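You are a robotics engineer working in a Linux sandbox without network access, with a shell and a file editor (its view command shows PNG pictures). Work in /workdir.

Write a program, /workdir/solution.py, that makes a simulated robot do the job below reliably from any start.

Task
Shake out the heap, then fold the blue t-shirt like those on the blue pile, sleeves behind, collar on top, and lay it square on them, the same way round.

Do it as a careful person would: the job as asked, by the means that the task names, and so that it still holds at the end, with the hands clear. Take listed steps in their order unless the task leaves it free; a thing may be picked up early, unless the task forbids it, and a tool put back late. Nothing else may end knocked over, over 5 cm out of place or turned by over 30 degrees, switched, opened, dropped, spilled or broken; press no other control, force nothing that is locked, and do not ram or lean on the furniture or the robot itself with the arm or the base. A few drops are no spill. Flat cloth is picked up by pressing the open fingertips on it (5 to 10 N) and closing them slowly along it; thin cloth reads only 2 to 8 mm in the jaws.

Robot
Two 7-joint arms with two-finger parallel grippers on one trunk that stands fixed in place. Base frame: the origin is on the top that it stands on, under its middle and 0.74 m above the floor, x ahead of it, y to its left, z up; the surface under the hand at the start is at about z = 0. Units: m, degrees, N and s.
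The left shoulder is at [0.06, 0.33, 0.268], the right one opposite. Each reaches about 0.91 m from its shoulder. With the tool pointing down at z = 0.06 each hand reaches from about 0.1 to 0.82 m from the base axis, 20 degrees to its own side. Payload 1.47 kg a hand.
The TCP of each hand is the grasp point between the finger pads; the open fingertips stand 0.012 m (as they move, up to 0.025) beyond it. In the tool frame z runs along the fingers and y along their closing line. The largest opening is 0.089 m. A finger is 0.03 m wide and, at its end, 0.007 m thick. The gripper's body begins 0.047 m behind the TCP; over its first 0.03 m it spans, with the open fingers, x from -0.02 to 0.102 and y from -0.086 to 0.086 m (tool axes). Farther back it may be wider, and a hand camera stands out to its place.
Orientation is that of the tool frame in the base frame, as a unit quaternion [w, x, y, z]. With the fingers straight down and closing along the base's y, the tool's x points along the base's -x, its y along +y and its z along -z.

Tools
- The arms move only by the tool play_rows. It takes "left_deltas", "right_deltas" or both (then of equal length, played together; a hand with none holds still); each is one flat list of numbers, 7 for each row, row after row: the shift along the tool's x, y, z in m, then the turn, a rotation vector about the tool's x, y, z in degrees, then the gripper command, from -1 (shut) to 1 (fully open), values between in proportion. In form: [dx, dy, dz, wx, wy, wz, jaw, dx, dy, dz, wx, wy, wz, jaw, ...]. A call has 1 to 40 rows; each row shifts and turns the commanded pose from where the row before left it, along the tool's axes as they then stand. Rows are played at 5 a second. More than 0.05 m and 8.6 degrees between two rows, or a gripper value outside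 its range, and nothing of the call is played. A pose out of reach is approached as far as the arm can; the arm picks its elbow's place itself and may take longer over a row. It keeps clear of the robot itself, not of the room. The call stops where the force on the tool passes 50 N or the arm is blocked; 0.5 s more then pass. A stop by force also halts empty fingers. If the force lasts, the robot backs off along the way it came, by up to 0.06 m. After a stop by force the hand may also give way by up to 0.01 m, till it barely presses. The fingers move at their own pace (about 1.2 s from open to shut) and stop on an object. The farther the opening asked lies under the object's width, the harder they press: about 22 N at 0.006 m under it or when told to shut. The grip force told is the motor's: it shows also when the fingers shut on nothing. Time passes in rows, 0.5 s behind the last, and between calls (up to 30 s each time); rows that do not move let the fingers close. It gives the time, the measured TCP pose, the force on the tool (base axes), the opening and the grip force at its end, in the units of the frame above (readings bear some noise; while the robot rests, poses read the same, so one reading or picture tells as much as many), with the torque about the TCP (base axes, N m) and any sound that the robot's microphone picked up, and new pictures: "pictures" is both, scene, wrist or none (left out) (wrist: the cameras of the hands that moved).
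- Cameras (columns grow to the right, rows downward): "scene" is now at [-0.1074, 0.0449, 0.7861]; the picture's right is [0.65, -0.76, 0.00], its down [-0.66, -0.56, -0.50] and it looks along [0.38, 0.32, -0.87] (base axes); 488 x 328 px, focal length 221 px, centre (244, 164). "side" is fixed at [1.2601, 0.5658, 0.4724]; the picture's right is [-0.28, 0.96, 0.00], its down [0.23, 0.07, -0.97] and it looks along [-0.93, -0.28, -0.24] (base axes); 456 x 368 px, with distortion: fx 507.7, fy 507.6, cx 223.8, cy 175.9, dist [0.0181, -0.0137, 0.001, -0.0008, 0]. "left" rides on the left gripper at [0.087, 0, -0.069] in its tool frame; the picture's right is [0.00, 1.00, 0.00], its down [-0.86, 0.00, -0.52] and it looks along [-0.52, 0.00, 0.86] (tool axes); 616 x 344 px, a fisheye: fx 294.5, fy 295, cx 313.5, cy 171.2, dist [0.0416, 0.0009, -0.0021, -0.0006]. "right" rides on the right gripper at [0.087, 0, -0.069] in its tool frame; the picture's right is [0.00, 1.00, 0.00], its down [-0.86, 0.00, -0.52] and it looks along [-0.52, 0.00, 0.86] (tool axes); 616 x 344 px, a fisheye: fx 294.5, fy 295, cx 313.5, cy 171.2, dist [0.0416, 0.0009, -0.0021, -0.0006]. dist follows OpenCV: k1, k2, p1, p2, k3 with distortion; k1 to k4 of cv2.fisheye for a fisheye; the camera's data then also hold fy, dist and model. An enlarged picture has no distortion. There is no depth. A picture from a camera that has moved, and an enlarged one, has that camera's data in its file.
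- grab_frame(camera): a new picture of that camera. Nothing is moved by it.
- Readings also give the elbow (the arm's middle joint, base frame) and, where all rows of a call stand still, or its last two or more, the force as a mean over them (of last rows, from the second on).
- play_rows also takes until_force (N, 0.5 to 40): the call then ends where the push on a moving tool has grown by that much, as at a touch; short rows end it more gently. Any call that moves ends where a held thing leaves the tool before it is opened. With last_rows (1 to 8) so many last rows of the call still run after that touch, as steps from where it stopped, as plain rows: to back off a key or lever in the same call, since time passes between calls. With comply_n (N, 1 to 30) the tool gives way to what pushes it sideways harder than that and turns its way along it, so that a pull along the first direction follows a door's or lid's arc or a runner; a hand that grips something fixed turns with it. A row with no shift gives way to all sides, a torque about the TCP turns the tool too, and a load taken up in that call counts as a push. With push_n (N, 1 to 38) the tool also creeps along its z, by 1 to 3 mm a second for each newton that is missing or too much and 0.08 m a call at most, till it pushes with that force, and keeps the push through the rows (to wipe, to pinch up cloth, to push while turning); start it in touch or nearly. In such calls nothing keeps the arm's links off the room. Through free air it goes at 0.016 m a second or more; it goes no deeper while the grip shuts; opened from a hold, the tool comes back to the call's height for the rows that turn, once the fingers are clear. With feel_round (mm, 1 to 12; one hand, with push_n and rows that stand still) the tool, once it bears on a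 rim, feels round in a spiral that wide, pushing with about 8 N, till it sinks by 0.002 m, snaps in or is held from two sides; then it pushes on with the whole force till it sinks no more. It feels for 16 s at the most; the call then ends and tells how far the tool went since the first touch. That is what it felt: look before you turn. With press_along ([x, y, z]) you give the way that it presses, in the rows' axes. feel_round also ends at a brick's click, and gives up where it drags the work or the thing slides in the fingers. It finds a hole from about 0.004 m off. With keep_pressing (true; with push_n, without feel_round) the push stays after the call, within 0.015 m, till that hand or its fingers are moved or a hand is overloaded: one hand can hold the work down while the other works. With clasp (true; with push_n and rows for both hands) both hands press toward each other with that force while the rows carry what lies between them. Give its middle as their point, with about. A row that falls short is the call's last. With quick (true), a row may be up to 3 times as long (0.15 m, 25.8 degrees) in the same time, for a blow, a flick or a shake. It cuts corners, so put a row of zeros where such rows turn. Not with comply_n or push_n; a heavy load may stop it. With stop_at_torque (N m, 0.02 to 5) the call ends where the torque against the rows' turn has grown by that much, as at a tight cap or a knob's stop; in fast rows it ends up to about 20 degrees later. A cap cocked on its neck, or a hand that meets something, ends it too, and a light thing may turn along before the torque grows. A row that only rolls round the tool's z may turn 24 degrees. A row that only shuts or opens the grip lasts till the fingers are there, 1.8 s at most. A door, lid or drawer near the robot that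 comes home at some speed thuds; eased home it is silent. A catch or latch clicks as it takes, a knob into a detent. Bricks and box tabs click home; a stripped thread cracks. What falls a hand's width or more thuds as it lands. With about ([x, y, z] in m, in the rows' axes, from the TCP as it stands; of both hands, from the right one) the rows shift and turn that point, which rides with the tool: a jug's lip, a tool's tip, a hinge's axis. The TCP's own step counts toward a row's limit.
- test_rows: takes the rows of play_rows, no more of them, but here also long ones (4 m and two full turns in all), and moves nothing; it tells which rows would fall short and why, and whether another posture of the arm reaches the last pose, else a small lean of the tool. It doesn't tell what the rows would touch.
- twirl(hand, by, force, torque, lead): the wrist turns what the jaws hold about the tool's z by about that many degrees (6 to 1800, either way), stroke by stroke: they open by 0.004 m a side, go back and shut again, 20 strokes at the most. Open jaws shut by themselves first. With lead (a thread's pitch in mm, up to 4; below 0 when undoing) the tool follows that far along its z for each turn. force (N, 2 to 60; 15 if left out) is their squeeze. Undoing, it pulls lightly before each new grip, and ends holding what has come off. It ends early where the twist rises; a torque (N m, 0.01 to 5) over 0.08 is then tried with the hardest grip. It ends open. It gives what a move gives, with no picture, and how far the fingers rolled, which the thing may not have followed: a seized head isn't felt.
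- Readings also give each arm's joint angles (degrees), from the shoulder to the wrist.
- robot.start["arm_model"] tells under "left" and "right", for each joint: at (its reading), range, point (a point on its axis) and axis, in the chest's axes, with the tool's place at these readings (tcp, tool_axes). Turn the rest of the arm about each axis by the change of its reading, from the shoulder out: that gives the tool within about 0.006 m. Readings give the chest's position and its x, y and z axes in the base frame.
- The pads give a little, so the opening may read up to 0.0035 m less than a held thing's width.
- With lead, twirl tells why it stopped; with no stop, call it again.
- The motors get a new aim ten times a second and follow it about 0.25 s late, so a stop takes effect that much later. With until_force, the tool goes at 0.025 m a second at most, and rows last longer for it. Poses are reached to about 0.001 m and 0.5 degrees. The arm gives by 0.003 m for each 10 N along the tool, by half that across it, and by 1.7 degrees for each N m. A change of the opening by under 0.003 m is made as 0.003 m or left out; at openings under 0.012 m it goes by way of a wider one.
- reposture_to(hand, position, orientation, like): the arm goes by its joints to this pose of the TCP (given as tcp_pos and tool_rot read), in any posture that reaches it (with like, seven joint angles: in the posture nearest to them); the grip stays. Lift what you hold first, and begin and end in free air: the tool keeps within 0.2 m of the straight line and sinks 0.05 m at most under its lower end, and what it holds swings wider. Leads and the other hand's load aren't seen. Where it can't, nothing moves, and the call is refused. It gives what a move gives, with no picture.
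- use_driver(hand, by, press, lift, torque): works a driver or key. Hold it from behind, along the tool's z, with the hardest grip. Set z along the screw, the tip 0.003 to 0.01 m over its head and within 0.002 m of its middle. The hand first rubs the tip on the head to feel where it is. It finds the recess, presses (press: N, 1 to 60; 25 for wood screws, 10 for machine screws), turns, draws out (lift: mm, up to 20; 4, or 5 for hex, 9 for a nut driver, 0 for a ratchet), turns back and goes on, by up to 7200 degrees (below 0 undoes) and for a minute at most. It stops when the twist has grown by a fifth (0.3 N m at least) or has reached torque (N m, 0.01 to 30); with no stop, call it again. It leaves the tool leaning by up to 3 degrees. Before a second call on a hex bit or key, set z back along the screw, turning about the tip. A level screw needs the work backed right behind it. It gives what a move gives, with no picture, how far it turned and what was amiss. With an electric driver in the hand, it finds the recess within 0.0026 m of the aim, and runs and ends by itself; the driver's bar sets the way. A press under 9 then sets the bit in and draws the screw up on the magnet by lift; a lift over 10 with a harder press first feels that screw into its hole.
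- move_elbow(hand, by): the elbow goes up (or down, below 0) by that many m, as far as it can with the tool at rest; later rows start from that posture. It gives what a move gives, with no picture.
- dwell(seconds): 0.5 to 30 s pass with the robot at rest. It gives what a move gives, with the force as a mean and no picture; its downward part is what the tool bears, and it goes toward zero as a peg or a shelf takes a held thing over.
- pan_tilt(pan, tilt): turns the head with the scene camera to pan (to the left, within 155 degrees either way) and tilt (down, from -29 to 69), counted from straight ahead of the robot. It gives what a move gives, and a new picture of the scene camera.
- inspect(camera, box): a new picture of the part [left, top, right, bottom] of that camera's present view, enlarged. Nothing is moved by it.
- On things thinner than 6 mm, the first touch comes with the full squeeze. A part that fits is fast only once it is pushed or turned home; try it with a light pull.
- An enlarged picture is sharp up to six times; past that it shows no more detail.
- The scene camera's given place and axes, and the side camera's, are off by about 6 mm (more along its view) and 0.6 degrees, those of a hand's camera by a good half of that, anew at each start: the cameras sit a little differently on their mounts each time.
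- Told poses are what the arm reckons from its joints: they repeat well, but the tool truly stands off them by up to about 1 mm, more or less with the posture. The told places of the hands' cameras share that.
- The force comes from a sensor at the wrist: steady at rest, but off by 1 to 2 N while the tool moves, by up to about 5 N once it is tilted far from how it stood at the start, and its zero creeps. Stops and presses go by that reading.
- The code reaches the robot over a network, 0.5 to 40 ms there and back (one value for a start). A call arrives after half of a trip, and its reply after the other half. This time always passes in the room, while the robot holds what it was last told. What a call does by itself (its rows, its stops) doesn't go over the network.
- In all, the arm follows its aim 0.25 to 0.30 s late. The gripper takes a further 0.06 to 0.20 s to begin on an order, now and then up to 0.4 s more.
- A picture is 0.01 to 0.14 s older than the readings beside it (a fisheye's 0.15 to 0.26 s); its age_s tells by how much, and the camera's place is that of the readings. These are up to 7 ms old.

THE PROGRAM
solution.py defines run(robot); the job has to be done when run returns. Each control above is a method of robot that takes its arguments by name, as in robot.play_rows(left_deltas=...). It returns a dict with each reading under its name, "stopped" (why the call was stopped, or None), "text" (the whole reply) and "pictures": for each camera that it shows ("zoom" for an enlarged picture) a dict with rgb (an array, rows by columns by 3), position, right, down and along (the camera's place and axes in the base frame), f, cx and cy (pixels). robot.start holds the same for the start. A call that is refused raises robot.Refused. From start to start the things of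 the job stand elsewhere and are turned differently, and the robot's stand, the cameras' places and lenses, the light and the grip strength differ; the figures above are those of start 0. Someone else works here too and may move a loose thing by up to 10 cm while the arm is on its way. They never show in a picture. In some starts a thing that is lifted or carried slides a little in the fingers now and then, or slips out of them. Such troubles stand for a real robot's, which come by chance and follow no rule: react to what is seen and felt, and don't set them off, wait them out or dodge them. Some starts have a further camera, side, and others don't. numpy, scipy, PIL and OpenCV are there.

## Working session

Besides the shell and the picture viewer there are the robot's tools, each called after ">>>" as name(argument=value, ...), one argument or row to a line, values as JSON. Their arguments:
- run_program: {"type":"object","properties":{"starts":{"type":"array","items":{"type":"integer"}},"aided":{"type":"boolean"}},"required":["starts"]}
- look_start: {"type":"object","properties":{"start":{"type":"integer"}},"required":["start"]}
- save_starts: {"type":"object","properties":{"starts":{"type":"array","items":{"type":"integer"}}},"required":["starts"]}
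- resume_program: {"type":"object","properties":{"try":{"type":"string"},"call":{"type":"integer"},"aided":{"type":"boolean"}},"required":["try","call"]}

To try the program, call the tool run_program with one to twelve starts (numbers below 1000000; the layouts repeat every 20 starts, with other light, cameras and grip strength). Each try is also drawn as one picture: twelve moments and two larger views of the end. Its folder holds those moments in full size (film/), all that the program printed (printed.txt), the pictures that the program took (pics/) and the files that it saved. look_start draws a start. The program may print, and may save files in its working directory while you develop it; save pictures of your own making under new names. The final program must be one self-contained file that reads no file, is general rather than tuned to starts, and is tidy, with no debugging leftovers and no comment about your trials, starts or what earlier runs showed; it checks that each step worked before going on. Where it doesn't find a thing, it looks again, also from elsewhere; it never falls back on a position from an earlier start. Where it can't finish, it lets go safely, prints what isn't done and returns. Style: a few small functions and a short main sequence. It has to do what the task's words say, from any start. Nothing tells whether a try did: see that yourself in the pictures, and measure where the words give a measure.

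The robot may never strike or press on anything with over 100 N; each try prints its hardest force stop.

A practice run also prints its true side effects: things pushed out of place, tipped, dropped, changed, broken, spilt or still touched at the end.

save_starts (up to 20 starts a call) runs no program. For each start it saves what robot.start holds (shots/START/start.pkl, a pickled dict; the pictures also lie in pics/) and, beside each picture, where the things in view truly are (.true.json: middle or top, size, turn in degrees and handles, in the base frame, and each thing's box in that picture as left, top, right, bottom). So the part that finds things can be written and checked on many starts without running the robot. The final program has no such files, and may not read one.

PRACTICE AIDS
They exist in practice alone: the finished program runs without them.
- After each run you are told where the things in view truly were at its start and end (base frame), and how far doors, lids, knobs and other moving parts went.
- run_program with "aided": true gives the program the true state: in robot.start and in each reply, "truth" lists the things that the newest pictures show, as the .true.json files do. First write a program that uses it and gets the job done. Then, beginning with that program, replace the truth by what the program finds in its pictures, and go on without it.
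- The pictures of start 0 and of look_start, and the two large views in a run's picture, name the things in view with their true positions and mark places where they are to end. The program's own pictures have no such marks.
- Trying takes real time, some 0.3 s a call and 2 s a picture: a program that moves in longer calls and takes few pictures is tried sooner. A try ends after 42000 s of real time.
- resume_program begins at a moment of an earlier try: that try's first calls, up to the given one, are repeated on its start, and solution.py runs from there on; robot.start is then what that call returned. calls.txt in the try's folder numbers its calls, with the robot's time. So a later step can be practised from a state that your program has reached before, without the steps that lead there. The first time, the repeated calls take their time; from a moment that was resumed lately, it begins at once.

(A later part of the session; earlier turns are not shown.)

```bash
cd /workdir && cat src/c_unfold.py
```

```text
# ---------------------------------------------------------------- shaking out

def tip_grip(hand, points, toward, yaw=None):
    """A grip just inside the tip of the cloth that points that way, turned near to yaw or else as is easy for the arm."""
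    confirm(len(points) > 200, "no tip of the shirt lies on the table")
    tip = farthest(points, heading(toward))
    inward = bearing(points[np.linalg.norm(points - tip, axis=1) < 0.05].mean(0) - tip)
    if yaw is None:
        yaw = bearing(tip - SHOULDER[hand][:2]) - 10 * SIDE[hand]
    return pose(hand, [*(tip + 0.018 * heading(inward)), 0], yaw + (inward - yaw + 90) % 180 - 90, width=0.055)


def take_tips(rig, towards, camera_outside=False):
    """Each hand that is named takes the tip that points its way."""
    def find(attempt):
        points = lying(rig)
        grips = {hand: tip_grip(hand, points, toward, toward if camera_outside else None) for hand, toward in towards.items()}
        left, right = (grips[hand].tip if hand in grips else rig.tip(hand) for hand in HANDS)
        confirm(np.linalg.norm(left - right) > 0.2, "the hands would come too near each other")
        return grips
    take(rig, find)


def take_any(rig):
    """Get the shirt into one hand, from the table or from the pile if it was brought there, and tell which hand."""
    def find(attempt):
        if rig.over_pile and (attempt < 2 or len(covered(rig)) < 200):
            spot = rig.pile.centre + (0.12 - 0.1 * attempt) * heading(rig.pile.yaw)
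            return {"left": pose("left", [*spot, PILE_HEIGHT + 0.02], 0, width=0.06)}
        points, toward = search(rig), (205, 250, 160)[attempt]
        points = points[(points[:, 0] > 0.225) & (points[:, 1] > -0.33)]
        hand = "left" if len(points) and farthest(points, heading(toward))[1] > 0.24 else "right"
        return {hand: tip_grip(hand, points, toward)}

    holding = [hand for hand in HANDS if rig.holds(hand) and rig.tip(hand)[2] > 0.15]
    if not holding:
        clear(rig)
        holding = list(take(rig, find))
    return holding[0]


def lift_off(rig):
    """A leg that raises each hand that is down at the table."""
    return shifted(rig, [hand for hand in HANDS if rig.tip(hand)[2] < 0.15], [0, 0, 0.1])


def depth_of(seen):
    return -seen.points[:, 1].min()


def dangle(rig, hand):
    """Shake the shirt in this hand alone and tell how long it then hangs."""
    other = OTHER[hand]
    if rig.asked[other] == 0:
        rig.move(jaws([other], 0.06), step=0.04)
    carry(rig, [hand], lift_off(rig), {hand: aloft(hand, 0.375, 0, max(0.42, rig.tip(hand)[2])), other: parked(other)},
          {hand: aloft(hand, 0.39, -0.1 * SIDE[hand], 0.835)})
    rig.over_pile = False
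    rest_posture(rig, [other])
    shake(rig, [hand], 2)
    return depth_of(hanging(rig, [hand]))


def pass_to_lowest(rig, hand, length):
    """Drag the lowest tip sideways along the table and take it with the other hand."""
    path = (0.35, -0.22, length + 0.02), (0.38, 0.02, length - 0.06), (0.40, 0.31, length - 0.19), (0.40, 0.28, length - 0.32)
    carry(rig, [hand], *[{hand: aloft(hand, x, y * SIDE[hand], max(z, 0.07))} for x, y, z in path], step=0.065)
    take_tips(rig, {OTHER[hand]: -90 * SIDE[hand]})


def spread(rig):
    """Draw the shirt taut between the hands, shake it and see how it hangs."""
    span = rig.span()
    carry(rig, HANDS, lift_off(rig), abreast(0.42, span - 0.02, 0.76))
    carry(rig, HANDS, abreast(0.42, min(span + 0.37, 0.86), 0.76), step=0.005, until_force=3)
    carry(rig, HANDS, abreast(0.42, 0.93 * rig.span(), 0.76))
    shake(rig, HANDS, 1)
    return hanging(rig, HANDS)


def level(hand, x, y, z, yaw=-45):
    """A pose for trailing cloth, leant so that the wrist keeps neither too near the shoulder nor too far from it."""
    lean = np.interp(x, [0.24, 0.46, 0.67], [-25, 0, 25]) + np.interp(z, [0.4, 0.75], [0, 60])
    return pose(hand, [x, y, z], yaw * SIDE[hand], (lean, 0))


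def trail(rig, span, depth, heights, rest, excess):
    """Draw the shirt up over the table's far edge, so that it trails flat, till excess() finds neither side too far out.

    The hands pull at these heights, and higher each time; to let the shirt be seen, they sink to the x and z of rest.
    """
    def at(x, zs, span=span):
        return {hand: level(hand, x, SIDE[hand] * span / 2, z) for hand, z in zip(HANDS, np.broadcast_to(zs, 2))}
    beyond = rig.table_edge + 0.07
    pull = [at(0.24 + (beyond - 0.24) * part, heights + 0.08 * part) for part in 1 - np.sin(np.linspace(0, np.pi / 2, 13))]
    carry(rig, HANDS, at(beyond, depth + 0.04 + heights - np.mean(heights)) | pause(6), *pull, step=0.06)
    for _ in range(7):
        carry(rig, HANDS, at(0.24, heights), pause(1), at(*rest, min(span, 0.46)), step=0.06)
        points = lying(rig)
        if max(excess(points)) < 0:
            return points
        heights = heights + np.maximum(0.014 + 0.65 * excess(points), 0)
    raise Miss("the shirt still hangs over the table's edge")


def hand_at_top(seen):
    """The hand nearer to the collar: the print lies its way, and so does the bulk of the cloth over the lowest tip."""
    lowest = farthest(seen.points, [0, -1])
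    bulk = seen.points[abs(seen.points[:, 1] - lowest[1] - 0.18) < 0.04, 0]
    way = np.median(seen.logo[:, 0]) if len(seen.logo) else np.sum(2 * bulk - lowest[0])
    return "left" if way > 0 else "right"


def swap_to_lowest(rig, seen):
    """Trail the lowest tip outward along the table and change one grip to it.

    Each such change turns the shirt's other face to the robot. If the print shows, the hand at the hem changes, so
    that the shirt hangs by its top with its back to the robot. If not, the hand at the top changes first.
    """
    span, (y, z) = rig.span(), farthest(seen.points, [0, -1])
    hand = OTHER[hand_at_top(seen)] if len(seen.logo) else hand_at_top(seen)
    path = [abreast(x, span, max(height - z, 0.08)) for x, height in ((0.25, 0.02), (0.40, -0.06), (0.53, -0.2))]
    carry(rig, HANDS, *path, abreast(0.49, min(span, 0.52), 0.06), step=0.06)
    let_go(rig, [hand])
    other = OTHER[hand]
    carry(rig, [other], {hand: parked(hand), other: aloft(other, 0.54, 0.32 * SIDE[other], 0.13)})
    rest_posture(rig, [hand])
    take_tips(rig, {hand: 180 - 15 * np.sign(y)})


def lower_corners(seen):
    return [farthest(seen.points, [0.6 * SIDE[hand], -1]) for hand in HANDS]


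def swap_to_corners(rig, seen):
    """Change both grips to the lower corners: to those of the hem, or to the sleeves if the shirt hangs head down."""
    def excess(points):
        return np.array([points[SIDE[hand] * points[:, 1] > 0, 0].max(initial=0) for hand in HANDS]) + 0.015 - rig.table_edge
    left, right = lower_corners(seen)
    tilt = np.clip(0.55 * (right[1] - left[1]), -0.1, 0.1)
    depth = max(depth_of(seen) - abs(tilt), 0.35)
    trail(rig, rig.span(), depth, depth - 0.17 + np.array([tilt, -tilt]), rest=(0.24, 0.05), excess=excess)
    let_go(rig, HANDS)
    park(rig)
    take_tips(rig, {hand: (70 if head_down(seen) else 35) * SIDE[hand] for hand in HANDS}, camera_outside=True)


def turn_round(rig, seen):
    """Turn the shirt's other face to the robot: lay it down after a quarter turn, change hands and turn on."""
    def turned(angle, y, z, yaws):
        return {hand: pose(hand, [*([0.385, y] + 0.175 * heading(angle + 90 * SIDE[hand])), z], yaw)
                for hand, yaw in zip(HANDS, yaws)}
    depth = min(depth_of(seen), 0.66)
    carry(rig, HANDS, abreast(0.4, 0.35, 0.72), turned(45, 0.08, 0.7, (0, 90)), turned(90, 0.17, depth, (45, 135)), pause(3),
          turned(90, 0.08, 0.16, (45, 135)), turned(90, -0.11, 0.02, (45, 135)) | pause(5), step=0.06)
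    let_go(rig, HANDS)
    park(rig)
    take_tips(rig, {"left": -55, "right": -125}, camera_outside=True)
    carry(rig, HANDS, lift_off(rig), turned(-90, 0, 0.4, (-45, -80)), turned(-45, 0, 0.6, (-45, -15)), abreast(0.4, 0.35, 0.72))


def hem_below(seen):
    """Whether the shirt ends below in a straight edge with square corners, as wide as a hem."""
    left, right = lower_corners(seen)
    width = np.linalg.norm(left - right)
    along, up = ((seen.points - right) @ axes(bearing(left - right))).T
    inside = (abs(up - 0.1) < 0.1) & (abs(along - width / 2) < width / 2)
    cells = 0.2 * width / 0.004 ** 2
    return 0.345 < width < 0.47 and (up < 0.2).sum() + cells - 2 * inside.sum() < 0.27 * cells


def head_down(seen):
    return len(seen.logo) >= 100 and np.median(seen.logo[:, 1]) < -0.36


def hangs_open(seen, span):
    """Whether the shirt hangs by the corners of its hem, with its print facing the robot, level and in the middle."""
    if not head_down(seen):
        return False
    (y, z), spreads = np.median(seen.logo, axis=0), np.cov(seen.logo.T)
    slant = bearing([spreads[0, 0] - spreads[1, 1], 2 * spreads[0, 1]]) / 2
    return span > 0.39 and abs(y) < 0.06 and z < -0.448 and abs(slant) < 9


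def next_swap(seen, span, last):
    """The change of grips that brings the shirt nearer to hanging open."""
    if head_down(seen) or hem_below(seen) and not len(seen.logo):
        return swap_to_corners
    if hem_below(seen) or depth_of(seen) > 0.57 and span < 0.47:
        return swap_to_corners if last is turn_round else turn_round
    return swap_to_lowest


def shake_out(rig):
    """Shake the shirt and pass it from tip to tip until it hangs open."""
    hand, swap = take_any(rig), None
    for _ in range(3):
        length = dangle(rig, hand)
        pass_to_lowest(rig, hand, length)
        hand = OTHER[hand]
        if length > 0.62:
            break
    for _ in range(9):
        seen = spread(rig)
        if hangs_open(seen, rig.span()):
            return seen
        confirm(rig.span() > 0.33, "the shirt is twisted")
        swap = next_swap(seen, rig.span(), swap)
        swap(rig, seen)
    raise Miss("the shirt does not hang open by its hem")
```

```bash
cd /workdir && cat src/d_fold.py
```

```text
# ---------------------------------------------------------------- folding

def collar(points):
    """The point between the collar's two tips, at the far end of the shirt."""
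    ys = points[points[:, 0] > points[:, 0].max() - 0.2, 1].mean() + np.arange(-0.12, 0.121, 0.002)
    outline = np.array([points[abs(points[:, 1] - y) < 0.003, 0].max(initial=0) for y in ys])
    tips, notch = (outline[:-72] + outline[72:]) / 2, outline[36:-36]
    best = np.argmax(ndimage.gaussian_filter1d(2 * tips - notch, 1.5))
    return np.array([tips[best], ys[best + 36]])


def shoulders(points):
    """A point of the left shoulder's outline and its like on the right."""
    middle = collar(points)
    return np.array([edge(points, middle + [0, 0.15 * SIDE[hand]], 0) for hand in HANDS])


def ends_of(points):
    """The middle of the fold and the middle of the collar."""
    inside = edge(points, points.mean(0), 180) + [0.04, 0]
    fold = edge(points, (edge(points, inside, 90) + edge(points, inside, -90)) / 2, 180)
    return fold, collar(points)


def halve(rig, seen):
    """Lay the shirt face down from its hem, collar far, and carry the hem back over it to make the pile's length."""
    def hem(ahead, z, rows):
        spots = {hand: fold + axes(yaw) @ [ahead, 0.515 * span * SIDE[hand]] for hand in HANDS}
        return {hand: level(hand, *spot, z, yaw=45) for hand, spot in spots.items()} | pause(rows)
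    span, depth = rig.span(), depth_of(seen)
    points = trail(rig, 0.95 * span, depth, 0.2 + 0.31 * depth, rest=(0.22, 0.3),
                   excess=lambda points: shoulders(points)[:, 0] + 0.026 - rig.table_edge)
    yaw = bearing(np.subtract(*shoulders(points))) - 90
    confirm(abs(yaw) < 12, "the shirt lies askew")
    fold = collar(points) - (rig.pile.length + 0.002) * heading(yaw)
    carry(rig, HANDS, hem(0, 0.25, 1), hem(0.12, 0.15, 4), hem(0.235, 0.025, 5))
    more = 2 * (fold - edge(lying(rig), fold, yaw + 180)) @ heading(yaw)
    confirm(more > 0.02, "the shirt is bunched at its fold")
    carry(rig, HANDS, hem(0.235 + min(more, 0.09), 0.012, 3))
    let_go(rig, HANDS, 0.045)
    park(rig)


def fold_side(rig, hand, fold, top):
    """Fold this hand's side of the shirt on to the back; it takes the sleeve, and the other hand takes the corner."""
    side, yaw, other = SIDE[hand], bearing(top - fold), OTHER[hand]
    ahead, out = heading(yaw), heading(yaw + 90 * side)
    apart, outward = {hand: -16, other: 8}, {hand: 25, other: 10}

    def find(attempt):
        points = lying(rig)
        corner = edge(points, fold + 0.19 * out, yaw + 180)
        rows = {hand: corner + 0.205 * ahead, other: corner + 0.03 * ahead}
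        inset, width = 0.012 + 0.012 * attempt, 0.04 + 0.01 * attempt
        return {each: pose(each, [*(edge(points, row, bearing(out)) - inset * out), 0], yaw, (apart[each], 0), width)
                for each, row in rows.items()}

    def over(each, angle):
        spot, part = grips[each].tip[:2], (1 - np.cos(angle)) / 2
        arm = (spot - top) @ out - rig.pile.width / 2 + 0.001
        spot = spot + part * (0.012 * (each == other) * ahead - 2 * arm * out)
        return pose(each, [*spot, 0.024 * part + 0.6 * arm * np.sin(angle)], yaw, (apart[each], outward[each] * side * part))
    grips = take(rig, find)
    carry(rig, HANDS, *[{each: over(each, angle) for each in HANDS} for angle in np.linspace(0, np.pi, 10)[1:]], step=0.04)
    let_go(rig, HANDS, 0.04)
    park(rig)


def fold_sides(rig):
    fold, top = ends_of(lying(rig))
    confirm(abs(top[0] - fold[0] - rig.pile.length - 0.008) < 0.025, "the doubled shirt is not as long as the pile")
    for hand in "right", "left":
        fold_side(rig, hand, fold, top)


# ---------------------------------------------------------------- stacking

def breadth(points, through):
    return edge(points, through, 90)[1] - edge(points, through, -90)[1]


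def firm_up(rig, grips):
    """Lift a little; a hand that then holds too few layers pinches again."""
    for _ in range(2):
        carry(rig, HANDS, shifted(rig, HANDS, [0, 0, 0.03]), pause(3))
        thin = [hand for hand in HANDS if rig.width(hand) < 0.0055]
        if not thin:
            return
        rig.move(shifted(rig, HANDS, [0, 0, -0.022]) | pause(2))
        let_go(rig, thin, 0.04)
        pinch(rig, {hand: grips[hand] for hand in thin})


def take_packet(rig):
    """Take the folded shirt by its fold, through the flaps; tell its length and each hand's offset from its middle.

    The right hand pinches aslant, to make up for how it has to lean when it reaches over to the pile.
    """
    def find(attempt):
        points = lying(rig, 0.01)
        fold, top = ends_of(points)
        confirm(abs(breadth(points, (fold + top) / 2) - rig.pile.width) < 0.028, "the folded shirt is not as wide as the pile")
        packet.update(length=top[0] - fold[0], middle=fold[1])
        sides = {hand: edge(points, fold + [0.04, 0], 90 * SIDE[hand]) for hand in HANDS}
        return {hand: pose(hand, [*(edge(points, side - [0, 0.032 * SIDE[hand]], 180) + [0.019, 0]), 0.008],
                           yaws[hand], 8 * heading(yaws[hand] - 90), 0.052) for hand, side in sides.items()}
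    packet, yaws = {}, {"left": 82, "right": 120}
    firm_up(rig, take(rig, find))
    return packet["length"], {hand: rig.tip(hand)[1] - packet["middle"] for hand in HANDS}


def hangs_folded(seen, length):
    """Whether the fold runs taut between the hands, with the print facing the robot under it."""
    top, bottom = (edge(seen.points, [0, 0], toward)[1] for toward in (90, -90))
    return top > -0.025 and abs(bottom + length - 0.01) < 0.06 and len(seen.logo) > 50


def lay_on_pile(rig):
    """Turn the folded shirt face up on to the pile: the collar lands first, the fold is carried on over it."""
    pile = rig.pile = view_stack(rig, PILE_HEIGHT)
    park(rig, ["left"])
    length, offsets = take_packet(rig)

    def at(short, z, rows, centre=pile.centre):
        """The fold so far short of its place; the hands lean as they must to reach and to keep clear of each other."""
        leans = {"left": (np.interp(short, [0, 0.14], [-35, 0]), np.interp(short, [0.14, 0.33], [0, 8])),
                 "right": (np.interp(short, [0.06, 0.33], [0, -18]), np.interp(z, [0.13, 0.4], [40, 30]))}
        trims = {"left": (0.003, 0.008), "right": (-0.008, -0.004)}
        spots = {hand: centre + axes(pile.yaw) @ np.add([length / 2 - 0.043 - short, offsets[hand]], trims[hand]) for hand in HANDS}
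        return {hand: pose(hand, [*spots[hand], z], pile.yaw + 90, leans[hand]) for hand in HANDS} | pause(rows)
    carry(rig, HANDS, shifted(rig, HANDS, [0.02, 0, 0.05]), at(0.12, length + 0.05, 9, centre=[pile.centre[0], 0]), pause(2))
    confirm(hangs_folded(hanging(rig, HANDS), length), "the folded shirt sags between the hands")
    rig.over_pile = True
    carry(rig, HANDS, at(0.14, length + 0.09, 16), at(0.33, length + 0.075, 7), pause(2))
    carry(rig, HANDS, at(0.34, length + 0.025, 2), at(0.19, 0.27, 5), at(0.06, 0.13, 5), at(0, PILE_HEIGHT + 0.04, 4))
    let_go(rig, HANDS, 0.035)
    rig.move({"right": pose("right", [0.5, 0.05, 0.3], 60, (0, 20)), "left": pose("left", [0.45, 0.55, 0.25], 45)})
    park(rig)


def on_pile(rig, ahead, aside, height, rows=1):
    spot = rig.pile.centre + axes(rig.pile.yaw) @ [ahead, aside]
    return {"left": pose("left", [*spot, PILE_HEIGHT + height], rig.pile.yaw, width=0.05)} | pause(rows)


def stroke(rig, ahead, aside, height, by=0.0):
    """Legs that set the left fingertips down on the laid shirt, slide them so far toward its fold and lift them."""
    slide = [on_pile(rig, ahead + by, aside, height, 4), pause(1)] if by else []
    return [on_pile(rig, ahead, aside, 0.075), pause(1), on_pile(rig, ahead, aside, height, 2), pause(1),
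            *slide, on_pile(rig, ahead + by, aside, 0.075), pause(1)]


def smooth(rig):
    """Stroke the wrinkles out over the fold, and pat the shirt down where the flaps lie under it."""
    end = rig.pile.length / 2
    strokes = [(end - 0.05, aside, 0.014, 0.03) for aside in (0.04, -0.04)]
    strokes += [(end - 0.04, aside, 0.026, 0.025) for aside in (0.09, -0.09)]
    for side in -1, 1:
        strokes += [(ahead, 0.095 * side, 0.012) for ahead in np.linspace(end - 0.008, 0.06 - end, 8)]
        strokes += [(ahead, 0.055 * side, 0.012) for ahead in np.linspace(0.1 - end, end - 0.015, 6)]
    rig.move(*[leg for each in strokes for leg in stroke(rig, *each)])


def overhangs(stack, pile):
    """How far the stack reaches beyond the pile, all along its fold and all along each of its sides."""
    points = (stack.points - pile.centre) @ axes(pile.yaw)
    fold = [edge(points, [0, y], 0)[0] - pile.length / 2 for y in np.linspace(-0.11, 0.11, 23)]
    return [fold, *([edge(points, [x, 0], 90 * side)[1] * side - pile.width / 2 for x in np.linspace(-0.1, 0.15, 26)] for side in (1, -1))]


def lies_well(rig):
    """Whether the shirt lies on the pile, within its edges, with nothing sticking out and reading the same way."""
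    try:
        pile, now = rig.pile, view_stack(rig, PILE_HEIGHT + 0.022)
        sides = overhangs(now, pile)
    except Miss:
        return False
    finally:
        park(rig, ["left"])
    fold, left, right = (np.median(side) for side in sides)
    sticking_out = max(max(side) - np.median(side) for side in sides)
    logo_off = (now.logo - pile.logo) @ axes(pile.yaw) - [0.008, 0]
    return (fold < 0.022 and max(left, right) < 0.019 and left + right < 0.025 and sticking_out < 0.015
            and max(abs(logo_off)) < 0.022 and abs((now.way - pile.way + 180) % 360 - 180) < 7)


def fold_and_stack(rig):
    if rig.pile is None:
        get_ready(rig)
    halve(rig, shake_out(rig))
    fold_sides(rig)
    lay_on_pile(rig)
    smooth(rig)
    confirm(lies_well(rig), "the shirt does not lie like those on the pile")


def give_up(rig):
    """Set down on the table whatever is held, and take the hands away."""
    holding = [hand for hand in HANDS if rig.holds(hand)]
    if holding:
        rig.move(*[{hand: aloft(hand, 0.38, 0.1 * SIDE[hand], z) for hand in holding} for z in (0.6, 0.1)])
    clear(rig)


def run(robot):
    rig = Rig(robot)
    for _ in range(12):
        try:
            return fold_and_stack(rig)
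        except Miss as miss:
            print(f"Not done yet: {miss}.")
        if rig.now["time"] > 1000:
            break
    try:
        give_up(rig)
    except Miss as miss:
        print(f"The hands are not clear: {miss}.")
    print("The blue t-shirt does not lie neatly folded on the blue pile.")
```

```bash
cd /workdir && cat src/b_see.py
```

```text
# ---------------------------------------------------------------- seeing

TABLE = np.stack(np.mgrid[0:0.68:0.002, -0.5:0.8:0.002], -1)  # x and y of a level grid
WALL = np.stack(np.mgrid[-0.5:0.5:0.004, 0:0.8:0.004], -1)  # y and z of an upright grid

# A stack's outline with its middle, turn and size; the middle of its print and the way that it reads.
Stack = namedtuple("Stack", "points centre yaw length width logo way")
# The y and z, counted from the grip, of the points of the hanging shirt and of its print as far as that shows.
Hanging = namedtuple("Hanging", "points logo")


def corrected(picture, error):
    turn = Rotation.from_rotvec(error[3:])
    return dict(picture, position=picture["position"] + error[:3],
                **{axis: turn.apply(np.array(picture[axis])) for axis in ("right", "down", "along")})


def project(picture, points):
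    rays = np.asarray(points, float) - picture["position"]
    x, y, z = (rays @ picture[axis] for axis in ("right", "down", "along"))
    if picture.get("model") == "fisheye":
        radius = np.hypot(x, y) + 1e-9
        angle = np.arctan2(radius, z)
        scale = angle * np.polyval([*picture["dist"][::-1], 1], angle ** 2) / radius
    else:
        scale = 1 / np.maximum(z, 1e-6)
    return np.stack([picture["cx"] + picture["f"] * x * scale,
                     picture["cy"] + picture.get("fy", picture["f"]) * y * scale], -1)


def sample(picture, points):
    """The picture's colours at a grid of points."""
    pixels = project(picture, points).astype(np.float32) - 0.5
    return cv2.remap(np.ascontiguousarray(picture["rgb"]), pixels[..., 0], pixels[..., 1], cv2.INTER_LINEAR)


def box_round(picture, points):
    pixels = project(picture, points)
    return [int(value) for value in (*np.maximum(pixels.min(0), 0), *np.minimum(pixels.max(0), picture["rgb"].shape[1::-1]))]


def largest(mask, within=True):
    """The piece of the mask that has most of itself within the given part."""
    labels, count = ndimage.label(mask)
    return labels == 1 + np.argmax(np.bincount(labels[mask & within], minlength=count + 2)[1:])


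def is_blue(colours):
    red, _, blue = np.moveaxis(cv2.GaussianBlur(colours, (0, 0), 0.8).astype(float), -1, 0)
    return (blue - red) / (blue + red + 12) > 0.24


def is_lime(colours):
    red, green, blue = np.moveaxis(colours.astype(float), -1, 0)
    return (green > 0.95 * blue) & (green > 1.15 * red)


def cloth(blue, within=True):
    """One piece of blue cloth, with its print filled in."""
    return ndimage.binary_fill_holes(largest(ndimage.binary_opening(blue), within))


def axes(yaw):
    return np.array([heading(yaw), heading(yaw + 90)]).T


def edge(points, through, toward):
    """Where the cloth ends on the line through a point, in the direction given."""
    ahead, across = ((points - through) @ axes(toward)).T
    on_line = abs(across) < 0.008
    confirm(on_line.any(), "the shirt does not lie as it should")
    return through + ahead[on_line].max() * heading(toward)


def farthest(points, direction):
    return points[np.argmax(points @ direction)]


def covered(rig, height=0.004, camera="scene"):
    """The points of the table, beside the pile, that blue cloth covers."""
    picture = rig.picture(camera, rig.table_box if camera == "scene" else None)
    blue = is_blue(sample(picture, np.insert(TABLE, 2, height, axis=-1)))
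    return TABLE[cloth(blue & (TABLE[..., 1] < rig.pile.points[:, 1].min() - 0.02))]


def lying(rig, height=0.004):
    points = covered(rig, height)
    confirm(len(points) >= 200, "the shirt is not seen on the table")
    return points


def look_down(rig, hand, x, y):
    rig.move(*bowed(rig, {hand: pose(hand, [x, y, 0.40], 0, (22, 0), OPENING)}), pause(1))


def search(rig):
    """The points that the shirt covers, as the head sees them or else the right hand from above."""
    points = covered(rig)
    if len(points) < 200:
        look_down(rig, "right", 0.4, -0.1)
        points = covered(rig, camera="right")
        park(rig, ["right"])
    confirm(len(points) >= 200, "the blue t-shirt is not seen on the table")
    return points


def hanging(rig, hands):
    """See the shirt that hangs from these hands."""
    picture, grip = rig.picture(), np.mean([rig.tip(hand) for hand in hands], axis=0)
    wall = np.insert(WALL, 0, grip[0], axis=-1)
    rays = wall - picture["position"]
    behind = wall - rays * (wall[..., 2:] - 0.03) / np.minimum(rays[..., 2:], -1e-6)
    on_pile = (behind[..., :2] > rig.pile.points.min(0) - 0.03).all(-1) & (behind[..., 0] < rig.table_edge)
    colours = sample(picture, wall)
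    blue = is_blue(colours)
    shirt = cloth(blue & ~on_pile, np.linalg.norm(WALL - grip[1:] + [0, 0.2], axis=-1) < 0.15)
    confirm(shirt.sum() > 100, "no shirt is seen under the hands")
    lime = is_lime(colours) & ndimage.binary_erosion(ndimage.binary_fill_holes(ndimage.binary_closing(shirt, iterations=4)), iterations=2)
    pale = ndimage.binary_erosion(shirt, iterations=3) & ~blue
    logo = lime if lime.sum() > 30 else pale & (pale.sum() > 150)
    return Hanging(WALL[shirt] - grip[1:], WALL[logo] - grip[1:])


def stack_in(picture, height):
    """The large blue rectangle on the left of the table, if the picture shows one with a print."""
    colours = sample(picture, np.insert(TABLE, 2, height, axis=-1))
    blue = is_blue(colours)
    filled = ndimage.binary_fill_holes(blue)
    core = largest(ndimage.distance_transform_edt(filled) > 40, TABLE[..., 1] > 0.35)
    whole = largest(filled & (ndimage.distance_transform_edt(~core) < 70), core)
    lime = whole & ~blue & (colours[..., 1] > 1.15 * colours[..., 2])
    white = whole & ~blue & ~ndimage.binary_dilation(lime, iterations=4)
    if min(core.sum(), lime.sum(), white.sum()) < 50:
        return None
    points = TABLE[whole]
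    rows = points.mean(0) + np.linspace([-0.1, 0], [0.1, 0], 11)
    middles = np.array([(edge(points, row, 90) + edge(points, row, -90)) / 2 for row in rows])
    yaw = bearing([1, np.polyfit(*middles.T, 1)[0]])
    low, high = np.percentile(points @ axes(yaw), [0, 100], axis=0)
    return Stack(points, axes(yaw) @ (low + high) / 2, yaw, *(high - low),
                 TABLE[whole & ~blue].mean(0), bearing(TABLE[white].mean(0) - TABLE[lime].mean(0)))


def view_stack(rig, height):
    """Look down on the blue pile with the left hand, from other places if it isn't seen."""
    for x, y in (0.37, 0.52), (0.44, 0.42), (0.34, 0.62):
        look_down(rig, "left", x, y)
        stack = stack_in(rig.picture("left"), height)
        if stack:
            return stack
    raise Miss("the blue pile with a print on top is not seen")


def seen_tip(rig, picture, hand):
    """Where the picture shows the end of the shut fingers, which lie across the view."""
    tip, along = rig.tip(hand), rig.rot(hand).apply([0, 0, 1])
    across = np.cross(along, tip - picture["position"])
    ahead, aside = np.mgrid[-0.04:0.045:0.0005, -0.05:0.05:0.0005]
    grid = tip + ahead[..., None] * along + aside[..., None] * across / np.linalg.norm(across)
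    colours = sample(picture, grid)
    grey = colours.mean(-1)
    finger = largest(ndimage.binary_opening((grey < 0.65 * np.percentile(grey, 75)) & ~is_blue(colours), iterations=3))
    confirm(finger.any(), "the fingers are not seen")
    return grid[finger & (ahead > np.percentile(ahead[finger], 99.7) - 0.008)].mean(0) + 0.004 * along


def calibrate(rig, view):
    """Find how the head camera truly sits by showing it both hands' fingertips."""
    goals = {}
    for hand in HANDS:
        tip = np.array([0.44, 0.14 * SIDE[hand], 0.22])
        yaw = bearing(tip - view["position"]) - 90 * SIDE[hand]
        goals[hand] = Pose(tip, tool(yaw, 90 * heading(yaw)), 0.0)
    rig.move(goals, pause(1))
    rig.camera_error = np.zeros(6)
    picture = rig.picture(box=box_round(view, [[x, y, 0.22] for x in (0.38, 0.5) for y in (-0.2, 0.2)]))
    tips = [rig.tip(hand) for hand in HANDS]
    seen = project(picture, [seen_tip(rig, picture, hand) for hand in HANDS])

    def misfit(error):
        angles = (project(corrected(picture, error), tips) - seen) / picture["f"]
        return np.append(angles / 0.001, error / np.repeat([0.006, 0.01], 3))
    rig.camera_error = least_squares(misfit, np.zeros(6), x_scale=0.01).x


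def far_edge(picture):
    """The x at which the table's warm colour gives way to the floor's."""
    xs, ys = np.mgrid[0.45:0.67:0.001, -0.3:0.3:0.01]
    colours = sample(picture, np.stack([xs, ys, 0 * xs], -1)).astype(float)
    warmth = ndimage.gaussian_filter1d(np.median(colours[..., 0] - colours[..., 2], axis=1), 3, order=1)
    return xs[np.argmin(warmth), 0]


def get_ready(rig):
    rest_posture(rig)
    view = rig.call("pan_tilt", pan=0, tilt=44)["pictures"]["scene"]
    rig.table_box = box_round(view, [[x, y, 0] for x in (0.12, 0.68) for y in (-0.44, 0.44)])
    calibrate(rig, view)
    rig.move({hand: parked(hand)._replace(width=OPENING) for hand in HANDS}, step=0.1)
    rig.table_edge = far_edge(rig.picture(box=rig.table_box))
    rig.pile = view_stack(rig, PILE_HEIGHT)
    park(rig, ["left"])
```

```bash
cd /workdir && cat src/y_var.py src/z_dbg.py src/x_scan.py src/e_end.py src/build.sh dev/t36.py dev/t16.py dev/t35.py; ls dev runs
```

```text
TRACE = "dangle spread take_packet firm_up trail swap_to_lowest swap_to_corners ends_of lies_well get_ready pinch halve fold_sides far_edge hangs_folded take_any breadth"
CAP = 300
class Done(Exception): pass
_dangle, _check, _confirm, _get_ready, _swap, _carry = dangle, lies_well, confirm, get_ready, swap_to_lowest, carry
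def get_ready(rig):
    _get_ready(rig); log("PILE", *rig.pile[1:], rig.camera_error)
def dangle(rig, hand):
    if rig.now["time"] > CAP - 110: raise Done
    return _dangle(rig, hand)
def swap_to_lowest(rig, seen):
    if rig.now["time"] > CAP - 60: raise Done
    return _swap(rig, seen)
def confirm(fact, otherwise):
    if not fact:
        who = sys._getframe(2).f_code.co_name if sys._getframe(1).f_code.co_name in ("carry", "find", "edge") else sys._getframe(1).f_code.co_name
        log("MISS", sys._getframe(1).f_code.co_name, who, otherwise, _S["rig"].now["time"], _S["rig"].width("left"), _S["rig"].width("right"))
        if " as the pile" in otherwise or "sags" in otherwise or "bunched" in otherwise: return
    _confirm(fact, otherwise)
def carry(rig, hands, *legs, **options):
    _carry(rig, hands, *legs, **options)
    if sys._getframe(1).f_code.co_name in ("lay_on_pile", "firm_up"): log("GRIPS", str(rig.width("left")), str(rig.width("right")))
def smooth(rig):
    end = rig.pile.length / 2; c = rig.pile.centre
    def go(name, strokes):
        rig.move(*[leg for each in strokes for leg in stroke(rig, *each)]); rig.picture("left"); log("STAGE", name, _S["truth"].get("blue t-shirt", {}).get("top_z", 0))
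    scan(rig, "left", *c, 1)
    go("A", [(end - 0.05, aside, 0.014, 0.03) for aside in (0.04, -0.04)] + [(end - 0.04, aside, 0.026, 0.025) for aside in (0.09, -0.09)])
    go("B", [(ahead, aside, 0.018) for aside in (-0.085, 0.085) for ahead in np.linspace(end - 0.03, 0.07 - end, 6)])
    scan(rig, "left", *c, 2)
    go("C", [(end - 0.004, aside, 0.016) for aside in (0.10, 0.07, -0.07, -0.10)])
    go("D", [(ahead, aside, 0.013) for aside in (-0.10, 0.10) for ahead in np.linspace(end - 0.02, 0.06 - end, 7)])
    go("E", [(ahead, aside, 0.014) for aside in (0.055, -0.055) for ahead in np.linspace(0.1 - end, end - 0.02, 6)])
    scan(rig, "left", *c, 2)
    rig.move(on_pile(rig, end - 0.02, -0.085, 0.075), pause(1))
    for z in 0.03, 0.018, 0.013, 0.009:
        rig.move(on_pile(rig, end - 0.02, -0.085, z, 2), pause(2)); log("PRESS", z, rig.tip("left")[2], rig.now["left_force"][2])
    rig.move(on_pile(rig, end - 0.02, -0.085, 0.075), pause(1))
def lies_well(rig):
    log("CHECK", bool(_check(rig))); raise Done

import sys, time, pickle
_LOG = open("log.txt", "w"); _T0 = time.time(); _S = dict(k=0, truth={}, rig=None)
def _f(v):
    if isinstance(v, (float, np.floating)): return f"{v:.3f}"
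    if isinstance(v, np.ndarray): return str(np.round(v.astype(float), 3).tolist()).replace(" ", "") if v.size <= 6 else None
    if isinstance(v, (bool, int, str, np.integer, np.bool_)): return str(v)[:140]
    if isinstance(v, dict): parts = [_f(x) for x in v.values()]
    elif isinstance(v, (tuple, list)): parts = [_f(x) for x in v]
    else: return None
    return None if None in parts or not 0 < len(parts) < 9 else "(" + ",".join(parts) + ")"
def log(*a): print(*[_f(v) or "_" for v in a], file=_LOG, flush=True)
_call, _picture, _move = Rig.call, Rig.picture, Rig.move
def call(self, name, **k):
    _S["rig"] = self; reply = _call(self, name, **k)
    if name == "reposture_to": log("  reposture", k["hand"], self.now["time"])
    for t in reply.get("truth") or []:
        if t["name"] != "folded blue t-shirt" or t["centre"][2] > 0.02: _S["truth"][t["name"]] = t
    return reply
def picture(self, camera="scene", box=None):
    pic = _picture(self, camera, box); _S["k"] += 1; f = sys._getframe(1); names = []
    while f and len(names) < 2:
        if not f.f_code.co_name.startswith(("<", "_", "covered", "lying")): names.append(f.f_code.co_name)
        f = f.f_back
    tag = names[1] if names[0] in ("hanging",) else names[0]
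    pickle.dump(dict(pic=pic, truth=_S["truth"], last={k: v for k, v in self.now.items() if k not in ("pictures", "text")}), open(f"s{_S['k']:03d}_{tag}.pkl", "wb"))
    t = _S["truth"].get("blue t-shirt")
    print(f"  snap {_S['k']} {tag} t={self.now['time']}", *(["neck", t["neck"], "top", t["top_z"]] if t else []), file=_LOG, flush=True)
    return pic
def move(self, *legs, **k):
    t0 = self.now["time"]; tr = self.track(legs, k.get("step", 0.08), k.get("turn", 18) if k.get("step", 0.08) > 0.045 else 8); who = sys._getframe(1).f_code.co_name
    try: _move(self, *legs, **k)
    except Miss as e:
        print("  TEXT", self.now.get("text", "")[:300].replace("\n", " "), file=_LOG)
        log("  STOP", who, str(e), *[x for h in tr for x in (h, self.tip(h), str(np.round(self.now[h + "_joint angles"]).astype(int).tolist()))]); raise
    n = len(next(iter(tr.values()))); dt = self.now["time"] - t0
    if "until_force" not in k and "push_n" not in k:
        for h, t in tr.items():
            e = np.linalg.norm(t[-1].tip - self.tip(h))
            if e > 0.008: log("  short", who, h, e, t[-1].tip, str(np.round(self.now[h + "_joint angles"]).astype(int).tolist()))
    if who == "pinch": log("  force", *[x for h in tr for x in (self.tip(h)[2], float(self.now[h + "_force"][2]))])
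    if dt > n * 0.2 + 2.0: log("  slow", who, n, "rows", dt)
    for h in tr:
        if abs(self.now[h + "_joint angles"][2]) > 100: log("  flipped", who, h, str(np.round(self.now[h + "_joint angles"]).astype(int).tolist()))
Rig.call, Rig.picture, Rig.move = call, picture, move
TRACE = globals().get("TRACE", "")
def _profile(frame, event, arg):
    if event == "return" and frame.f_globals is globals() and frame.f_code.co_name in TRACE.split():
        rig = _S["rig"]; items = [f"{k}={_f(v)}" for k, v in frame.f_locals.items() if _f(v)]
        print(f"{frame.f_code.co_name} t={rig.now['time']} w={rig.width('left')},{rig.width('right')} ->{_f(arg)}", *items, file=_LOG, flush=True)
_run = run
def run(robot):
    sys.setprofile(_profile)
    try: _run(robot)
    except (Miss, Done) as e: log("ABORT", str(e), _S["rig"].now["time"])
    finally: sys.setprofile(None); log("wall", time.time() - _T0)

def scan(rig, hand, x, y, n=2, z=0.04):
    for dy in (-0.02, 0.1)[:n]:
        rig.move(*bowed(rig, {hand: pose(hand, [x + (0.01 if hand == "left" else -0.03), y + dy, 0.33], 0, (22, 0), OPENING)}), pause(2))
        rot = rig.rot(hand); cam = rig.now[hand + "_tcp_pos"] + rot.apply([0.087, 0, -0.069])
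        view = dict(position=cam, right=rot.apply([0, 1, 0]), down=rot.apply([-0.857, 0, -0.515]), along=rot.apply([-0.515, 0, 0.857]),
                    model="fisheye", dist=[0.04, 0, 0, 0], f=295, cx=308, cy=172, rgb=np.zeros((344, 616, 3)))
        rig.picture(hand, box_round(view, [[x + a, y + b, z] for a in (-0.23, 0, 0.23) for b in (-0.19, 0, 0.19)]))
    log("TOP", str(_S["truth"].get("blue t-shirt"))[23:190])

TRACE = "take_packet ends_of check get_ready pinch"
def fold_and_stack(rig):
    try:
        get_ready(rig); log("PILE", *rig.pile[1:], rig.camera_error)
        scan(rig, "right", 0.42, -0.04, 0.02); park(rig, ["right"])
        lay_on_pile(rig)
        scan(rig, "left", *rig.pile.centre); rig.picture("side")
        smooth(rig)
        scan(rig, "left", *rig.pile.centre); rig.picture("side")
        check(rig)
    except Miss as e: log("MISS", str(e))
class Done(Exception): pass
#!/bin/bash
# build.sh [final | experiment file]
cd /workdir/src
if [ "$1" = final ]; then cat a_rig.py b_see.py c_unfold.py d_fold.py > ../solution.py
else cat a_rig.py b_see.py c_unfold.py d_fold.py x_scan.py ${1:-y_var.py} z_dbg.py > ../solution.py; fi
import sys,glob,collections; sys.path.insert(0,'/workdir/dev')
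from t14 import *
import t17,re
R=collections.defaultdict(list)
def kind(r):
    k=lambda s:('H' if int(s[2:])<7 else 'h') if s[0]=='H' else 'S' if int(s[2:])<7 else 'C'
    a,b=r.split(); t=''.join(sorted(k(a)+k(b)))
    if t in('HH','SS'): t+={'H1':'f','H0':'b','T2':'b','T3':'f'}[a[:2]]
    if t=='HS': t+='d' if int(a[1])%2==int(b[1])%2 else 's'
    return t
for f in sorted(glob.glob('/workdir/runs/02[2345]_*/s*spread.pkl')):
    r=rig_of(f); r.pile=t17.pile; r.table_edge=0.6; seen=hanging(r,HANDS); sp=r.span()
    d='DONE' if hangs_open(seen,sp) else 'twisted' if sp<=0.33 else next_swap(seen,sp,None).__name__.split('_')[-1]+('70' if head_down(seen) else '')
    R[kind(t17.role(r)),d].append('%s/%s(%.2f,%.2f,%d)'%(*re.search(r'start(\d+)/s0(\d+)',f).groups(),sp,depth_of(seen),len(seen.logo)>0))
for k in sorted(R): print(k,len(R[k]),' '.join(R[k][:7]).replace('0.','.') if len(R[k])<12 else '')
import sys,pickle,os,glob,numpy as np,cv2
sys.path.insert(0,'/workdir/dev'); import mock, t17
os.chdir('/tmp')
G={}; exec(open('/workdir/solution.py').read(),G); S=pickle.load(open('/workdir/shots/0/start.pkl','rb'))
F=lambda p:glob.glob('/workdir/runs/'+p+'*')[0]; L=lambda p:pickle.load(open(F(p),'rb'))['pic']
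PILE=np.array(eval(sys.argv[1])) if len(sys.argv)>1 else None
tri=lambda x,y:[(x,y),(0.25,y+0.2),(0.25,y-0.2)]; body=[(0.56,0.235),(0.56,-0.23),(0.2,-0.23),(0.2,0.235)]
top=lambda c,n:[(n,0.23),(c-0.25,0.23),(c-0.14,0.3),(c,0.07),(c-0.025,0),(c,-0.07),(c-0.14,-0.3),(c-0.25,-0.23),(n,-0.23)]
seq=iter(['018_start0/s002','018_start0/s005','018_start0/s003','007_start0/s001',[(0.39,0.0),(0.3,-0.25),(0.5,-0.25)],
 [(0.3,0.1),(0.55,0.3),(0.55,-0.2)],[(0.3,-0.05),(0.55,0.2),(0.55,-0.2)],body,body,top(0.64,0.2),top(0.595,0.2),top(0.595,0.215),
 '023_start108/s019','023_start108/s020','023_start108/s021','018_start0/s003','023_start108/s023','018_start0/s003']+['018_start0/s003']*50)
def pics(m):
    k=next(seq); return L(k) if isinstance(k,str) else mock.synth([k],L('014_start0/s006'))
hs=iter([('019_start40/s005',['right']),*[('019_start'+k,['left','right']) for k in('40/s007','40/s009',os.environ.get('TOP','40/s011'),'44/s011')]]+[('023_start104/s024',['left','right']),('019_start40/s005',['right'])])
h0=G['hanging']
def hanging(rig,hands):
    f,hands=next(hs); r=t17.rig_of(F(f)); r.pile=t17.pile; r.table_edge=0.6; return h0(r,hands)
G['hanging']=hanging
NS=iter([0.76,0.45,float(os.environ.get('SP',0.52)),0.45])
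class M(mock.Mock):
    def pan_tilt(s,pan,tilt): return s.out(pictures={'scene':L('018_start0/s001')})
    def play_rows(s,**k):
        f=sys._getframe(1); names=[]
        while f: names.append(f.f_code.co_name); f=f.f_back
        import io,contextlib; b=io.StringIO()
        stop=None
        if 'until_force' in k: NS0=[max(1,int((next(NS)-(s.p['left'][1]-s.p['right'][1]-0.033))/0.01))]; k={**k,'left_deltas':k['left_deltas'][:7*NS0[0]],'right_deltas':k['right_deltas'][:7*NS0[0]]}; stop='as much as was asked'
        with contextlib.redirect_stdout(b): o=super().play_rows(**k)
        if b.getvalue(): print([n for n in names if n not in('call','move','carry','<module>','run','fold_and_stack','play_rows')][:2],b.getvalue().strip())
        return dict(o,stopped=stop)
G['seen_tip']=lambda rig,p,h:rig.tip(h)
if PILE is not None:
    s0=G['stack_in']; G['stack_in']=lambda p,h:(lambda s:s._replace(centre=PILE[:2],yaw=PILE[2],points=s.points+PILE[:2]-s.centre))(s0(p,h))
def confirm(f,o):
    if not f: print('   CONFIRM FAILED',o)
G['confirm']=confirm
m=M(S,pics); G['run'](m); print(m.t,m.n); print(''.join(l[:200].rstrip()+'\n' for l in open('log.txt') if not l.startswith(('  snap','pinch','  force','  short spread'))))
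import sys,pickle,numpy as np,re
sys.path.insert(0,'/workdir/dev'); import mock
src=''.join(open(f'/workdir/src/{n}.py').read() for n in('a_rig','b_see','c_unfold','d_fold'))
S=pickle.load(open('/workdir/runs/025_start210/s017_fold_sides.pkl','rb'))
def trial(name,subs,sleeve,x0):
    s=src
    for a,b in subs: assert a in s,a; s=s.replace(a,b)
    G={}; exec(s,G); print('==',name,sleeve,x0)
    m=mock.Mock(S['last'],None); rig=G['Rig'](m); rig.pile=G['Stack'](None,None,0,0.35,0.28,None,None)
    X,Y=np.mgrid[x0:x0+0.36:0.002,-0.36:0.36:0.002]; ok=(abs(Y)<0.245)|((abs(Y)<sleeve)&(abs(X-x0-0.22)<0.08)); P=np.c_[X[ok],Y[ok]]
    G['lying']=lambda rig,h=0:P; p0=G['pinch']
    def pinch(rig,g):
        print('   tilt of closing line',{h:round(float(np.degrees(np.arcsin(v.rot.as_matrix()[2,1]))),1) for h,v in g.items()}); r=p0(rig,g); print('   q',{h:np.round(m.q[h]).astype(int).tolist() for h in g}); return r
    G['pinch']=pinch
    for hand in('right','left'): G['fold_side'](rig,hand,np.array([x0,0]),np.array([x0+0.36,0]))
SW=[('apart = {hand: 15, OTHER[hand]: -12}','apart = {OTHER[hand]: NEAR, hand: FAR}'),('rows = {hand: corner + 0.03 * ahead, OTHER[hand]: corner + 0.205 * ahead}','rows = {OTHER[hand]: corner + 0.03 * ahead, hand: corner + 0.205 * ahead}')]
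if __name__=='__main__':
  trial('old',[],0.33,0.215)
  for near,far in (15,-12),(8,-18):
    for sl in 0.26,0.33: trial(f'swap {near} {far}',[(a,b.replace('NEAR',str(near)).replace('FAR',str(far))) for a,b in SW],sl,0.215)
dev:
e1.py
e10.py
e11.py
e2.py
e3.py
e4.py
e6.py
e7.py
e8.py
e9.py
ed.py
fold.py
half.py
hmap.py
kin.py
lib0.py
lib1.py
mock.py
mont.py
orth.py
orth2.py
packet.py
sheet.py
story.py
summ.py
t10.py
t11.py
t12.py
t13.py
t14.py
t15.py
t16.py
t17.py
t18.py
t19.py
t20.py
t21.py
t22.py
t23.py
t24.py
t25.py
t26.py
t27.py
t28.py
t29.py
t30.py
t31.py
t32.py
t33.py
t34.py
t35.py
t36.py
t7.py
t8.py
t9.py
unf.py
vis.py
walls.py

runs:
002_start0
003_start0
004_start20
004_start21
004_start22
004_start23
004_start24
004_start25
004_start26
004_start27
004_start28
004_start29
004_start30
004_start31
005_start0
005_start1
005_start10
005_start11
005_start2
005_start3
005_start4
005_start5
005_start6
005_start7
005_start8
005_start9
007_start0
007_start1
007_start10
007_start12
007_start2
007_start20
007_start21
007_start3
007_start30
007_start32
007_start5
007_start7
008_start0
009_start1
010_start0
011_start0
012_start1
013_start0
014_start0
015_start0
016_start0
017_start0
018_start0
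018_start1
018_start12
018_start16
018_start19
018_start2
018_start21
018_start3
018_start30
018_start5
018_start7
018_start8
019_start40
019_start41
019_start42
019_start43
019_start44
019_start45
019_start46
019_start47
019_start48
019_start49
019_start50
019_start52
020_start62
020_start63
020_start64
020_start65
020_start67
020_start68
020_start69
020_start70
020_start72
020_start73
020_start76
020_start79
021_start0
022_start80
022_start81
022_start82
022_start83
022_start84
022_start86
022_start87
022_start88
022_start91
022_start94
022_start95
022_start97
023_start100
023_start101
023_start102
023_start103
023_start104
023_start105
023_start106
023_start107
023_start108
023_start109
023_start110
023_start115
024_start0
024_start1
024_start11
024_start13
024_start17
024_start2
024_start3
024_start4
024_start5
024_start6
024_start7
024_start9
025_start203
025_start205
025_start208
025_start210
025_start211
025_start212
025_start213
025_start214
025_start215
025_start216
025_start218
025_start219
```

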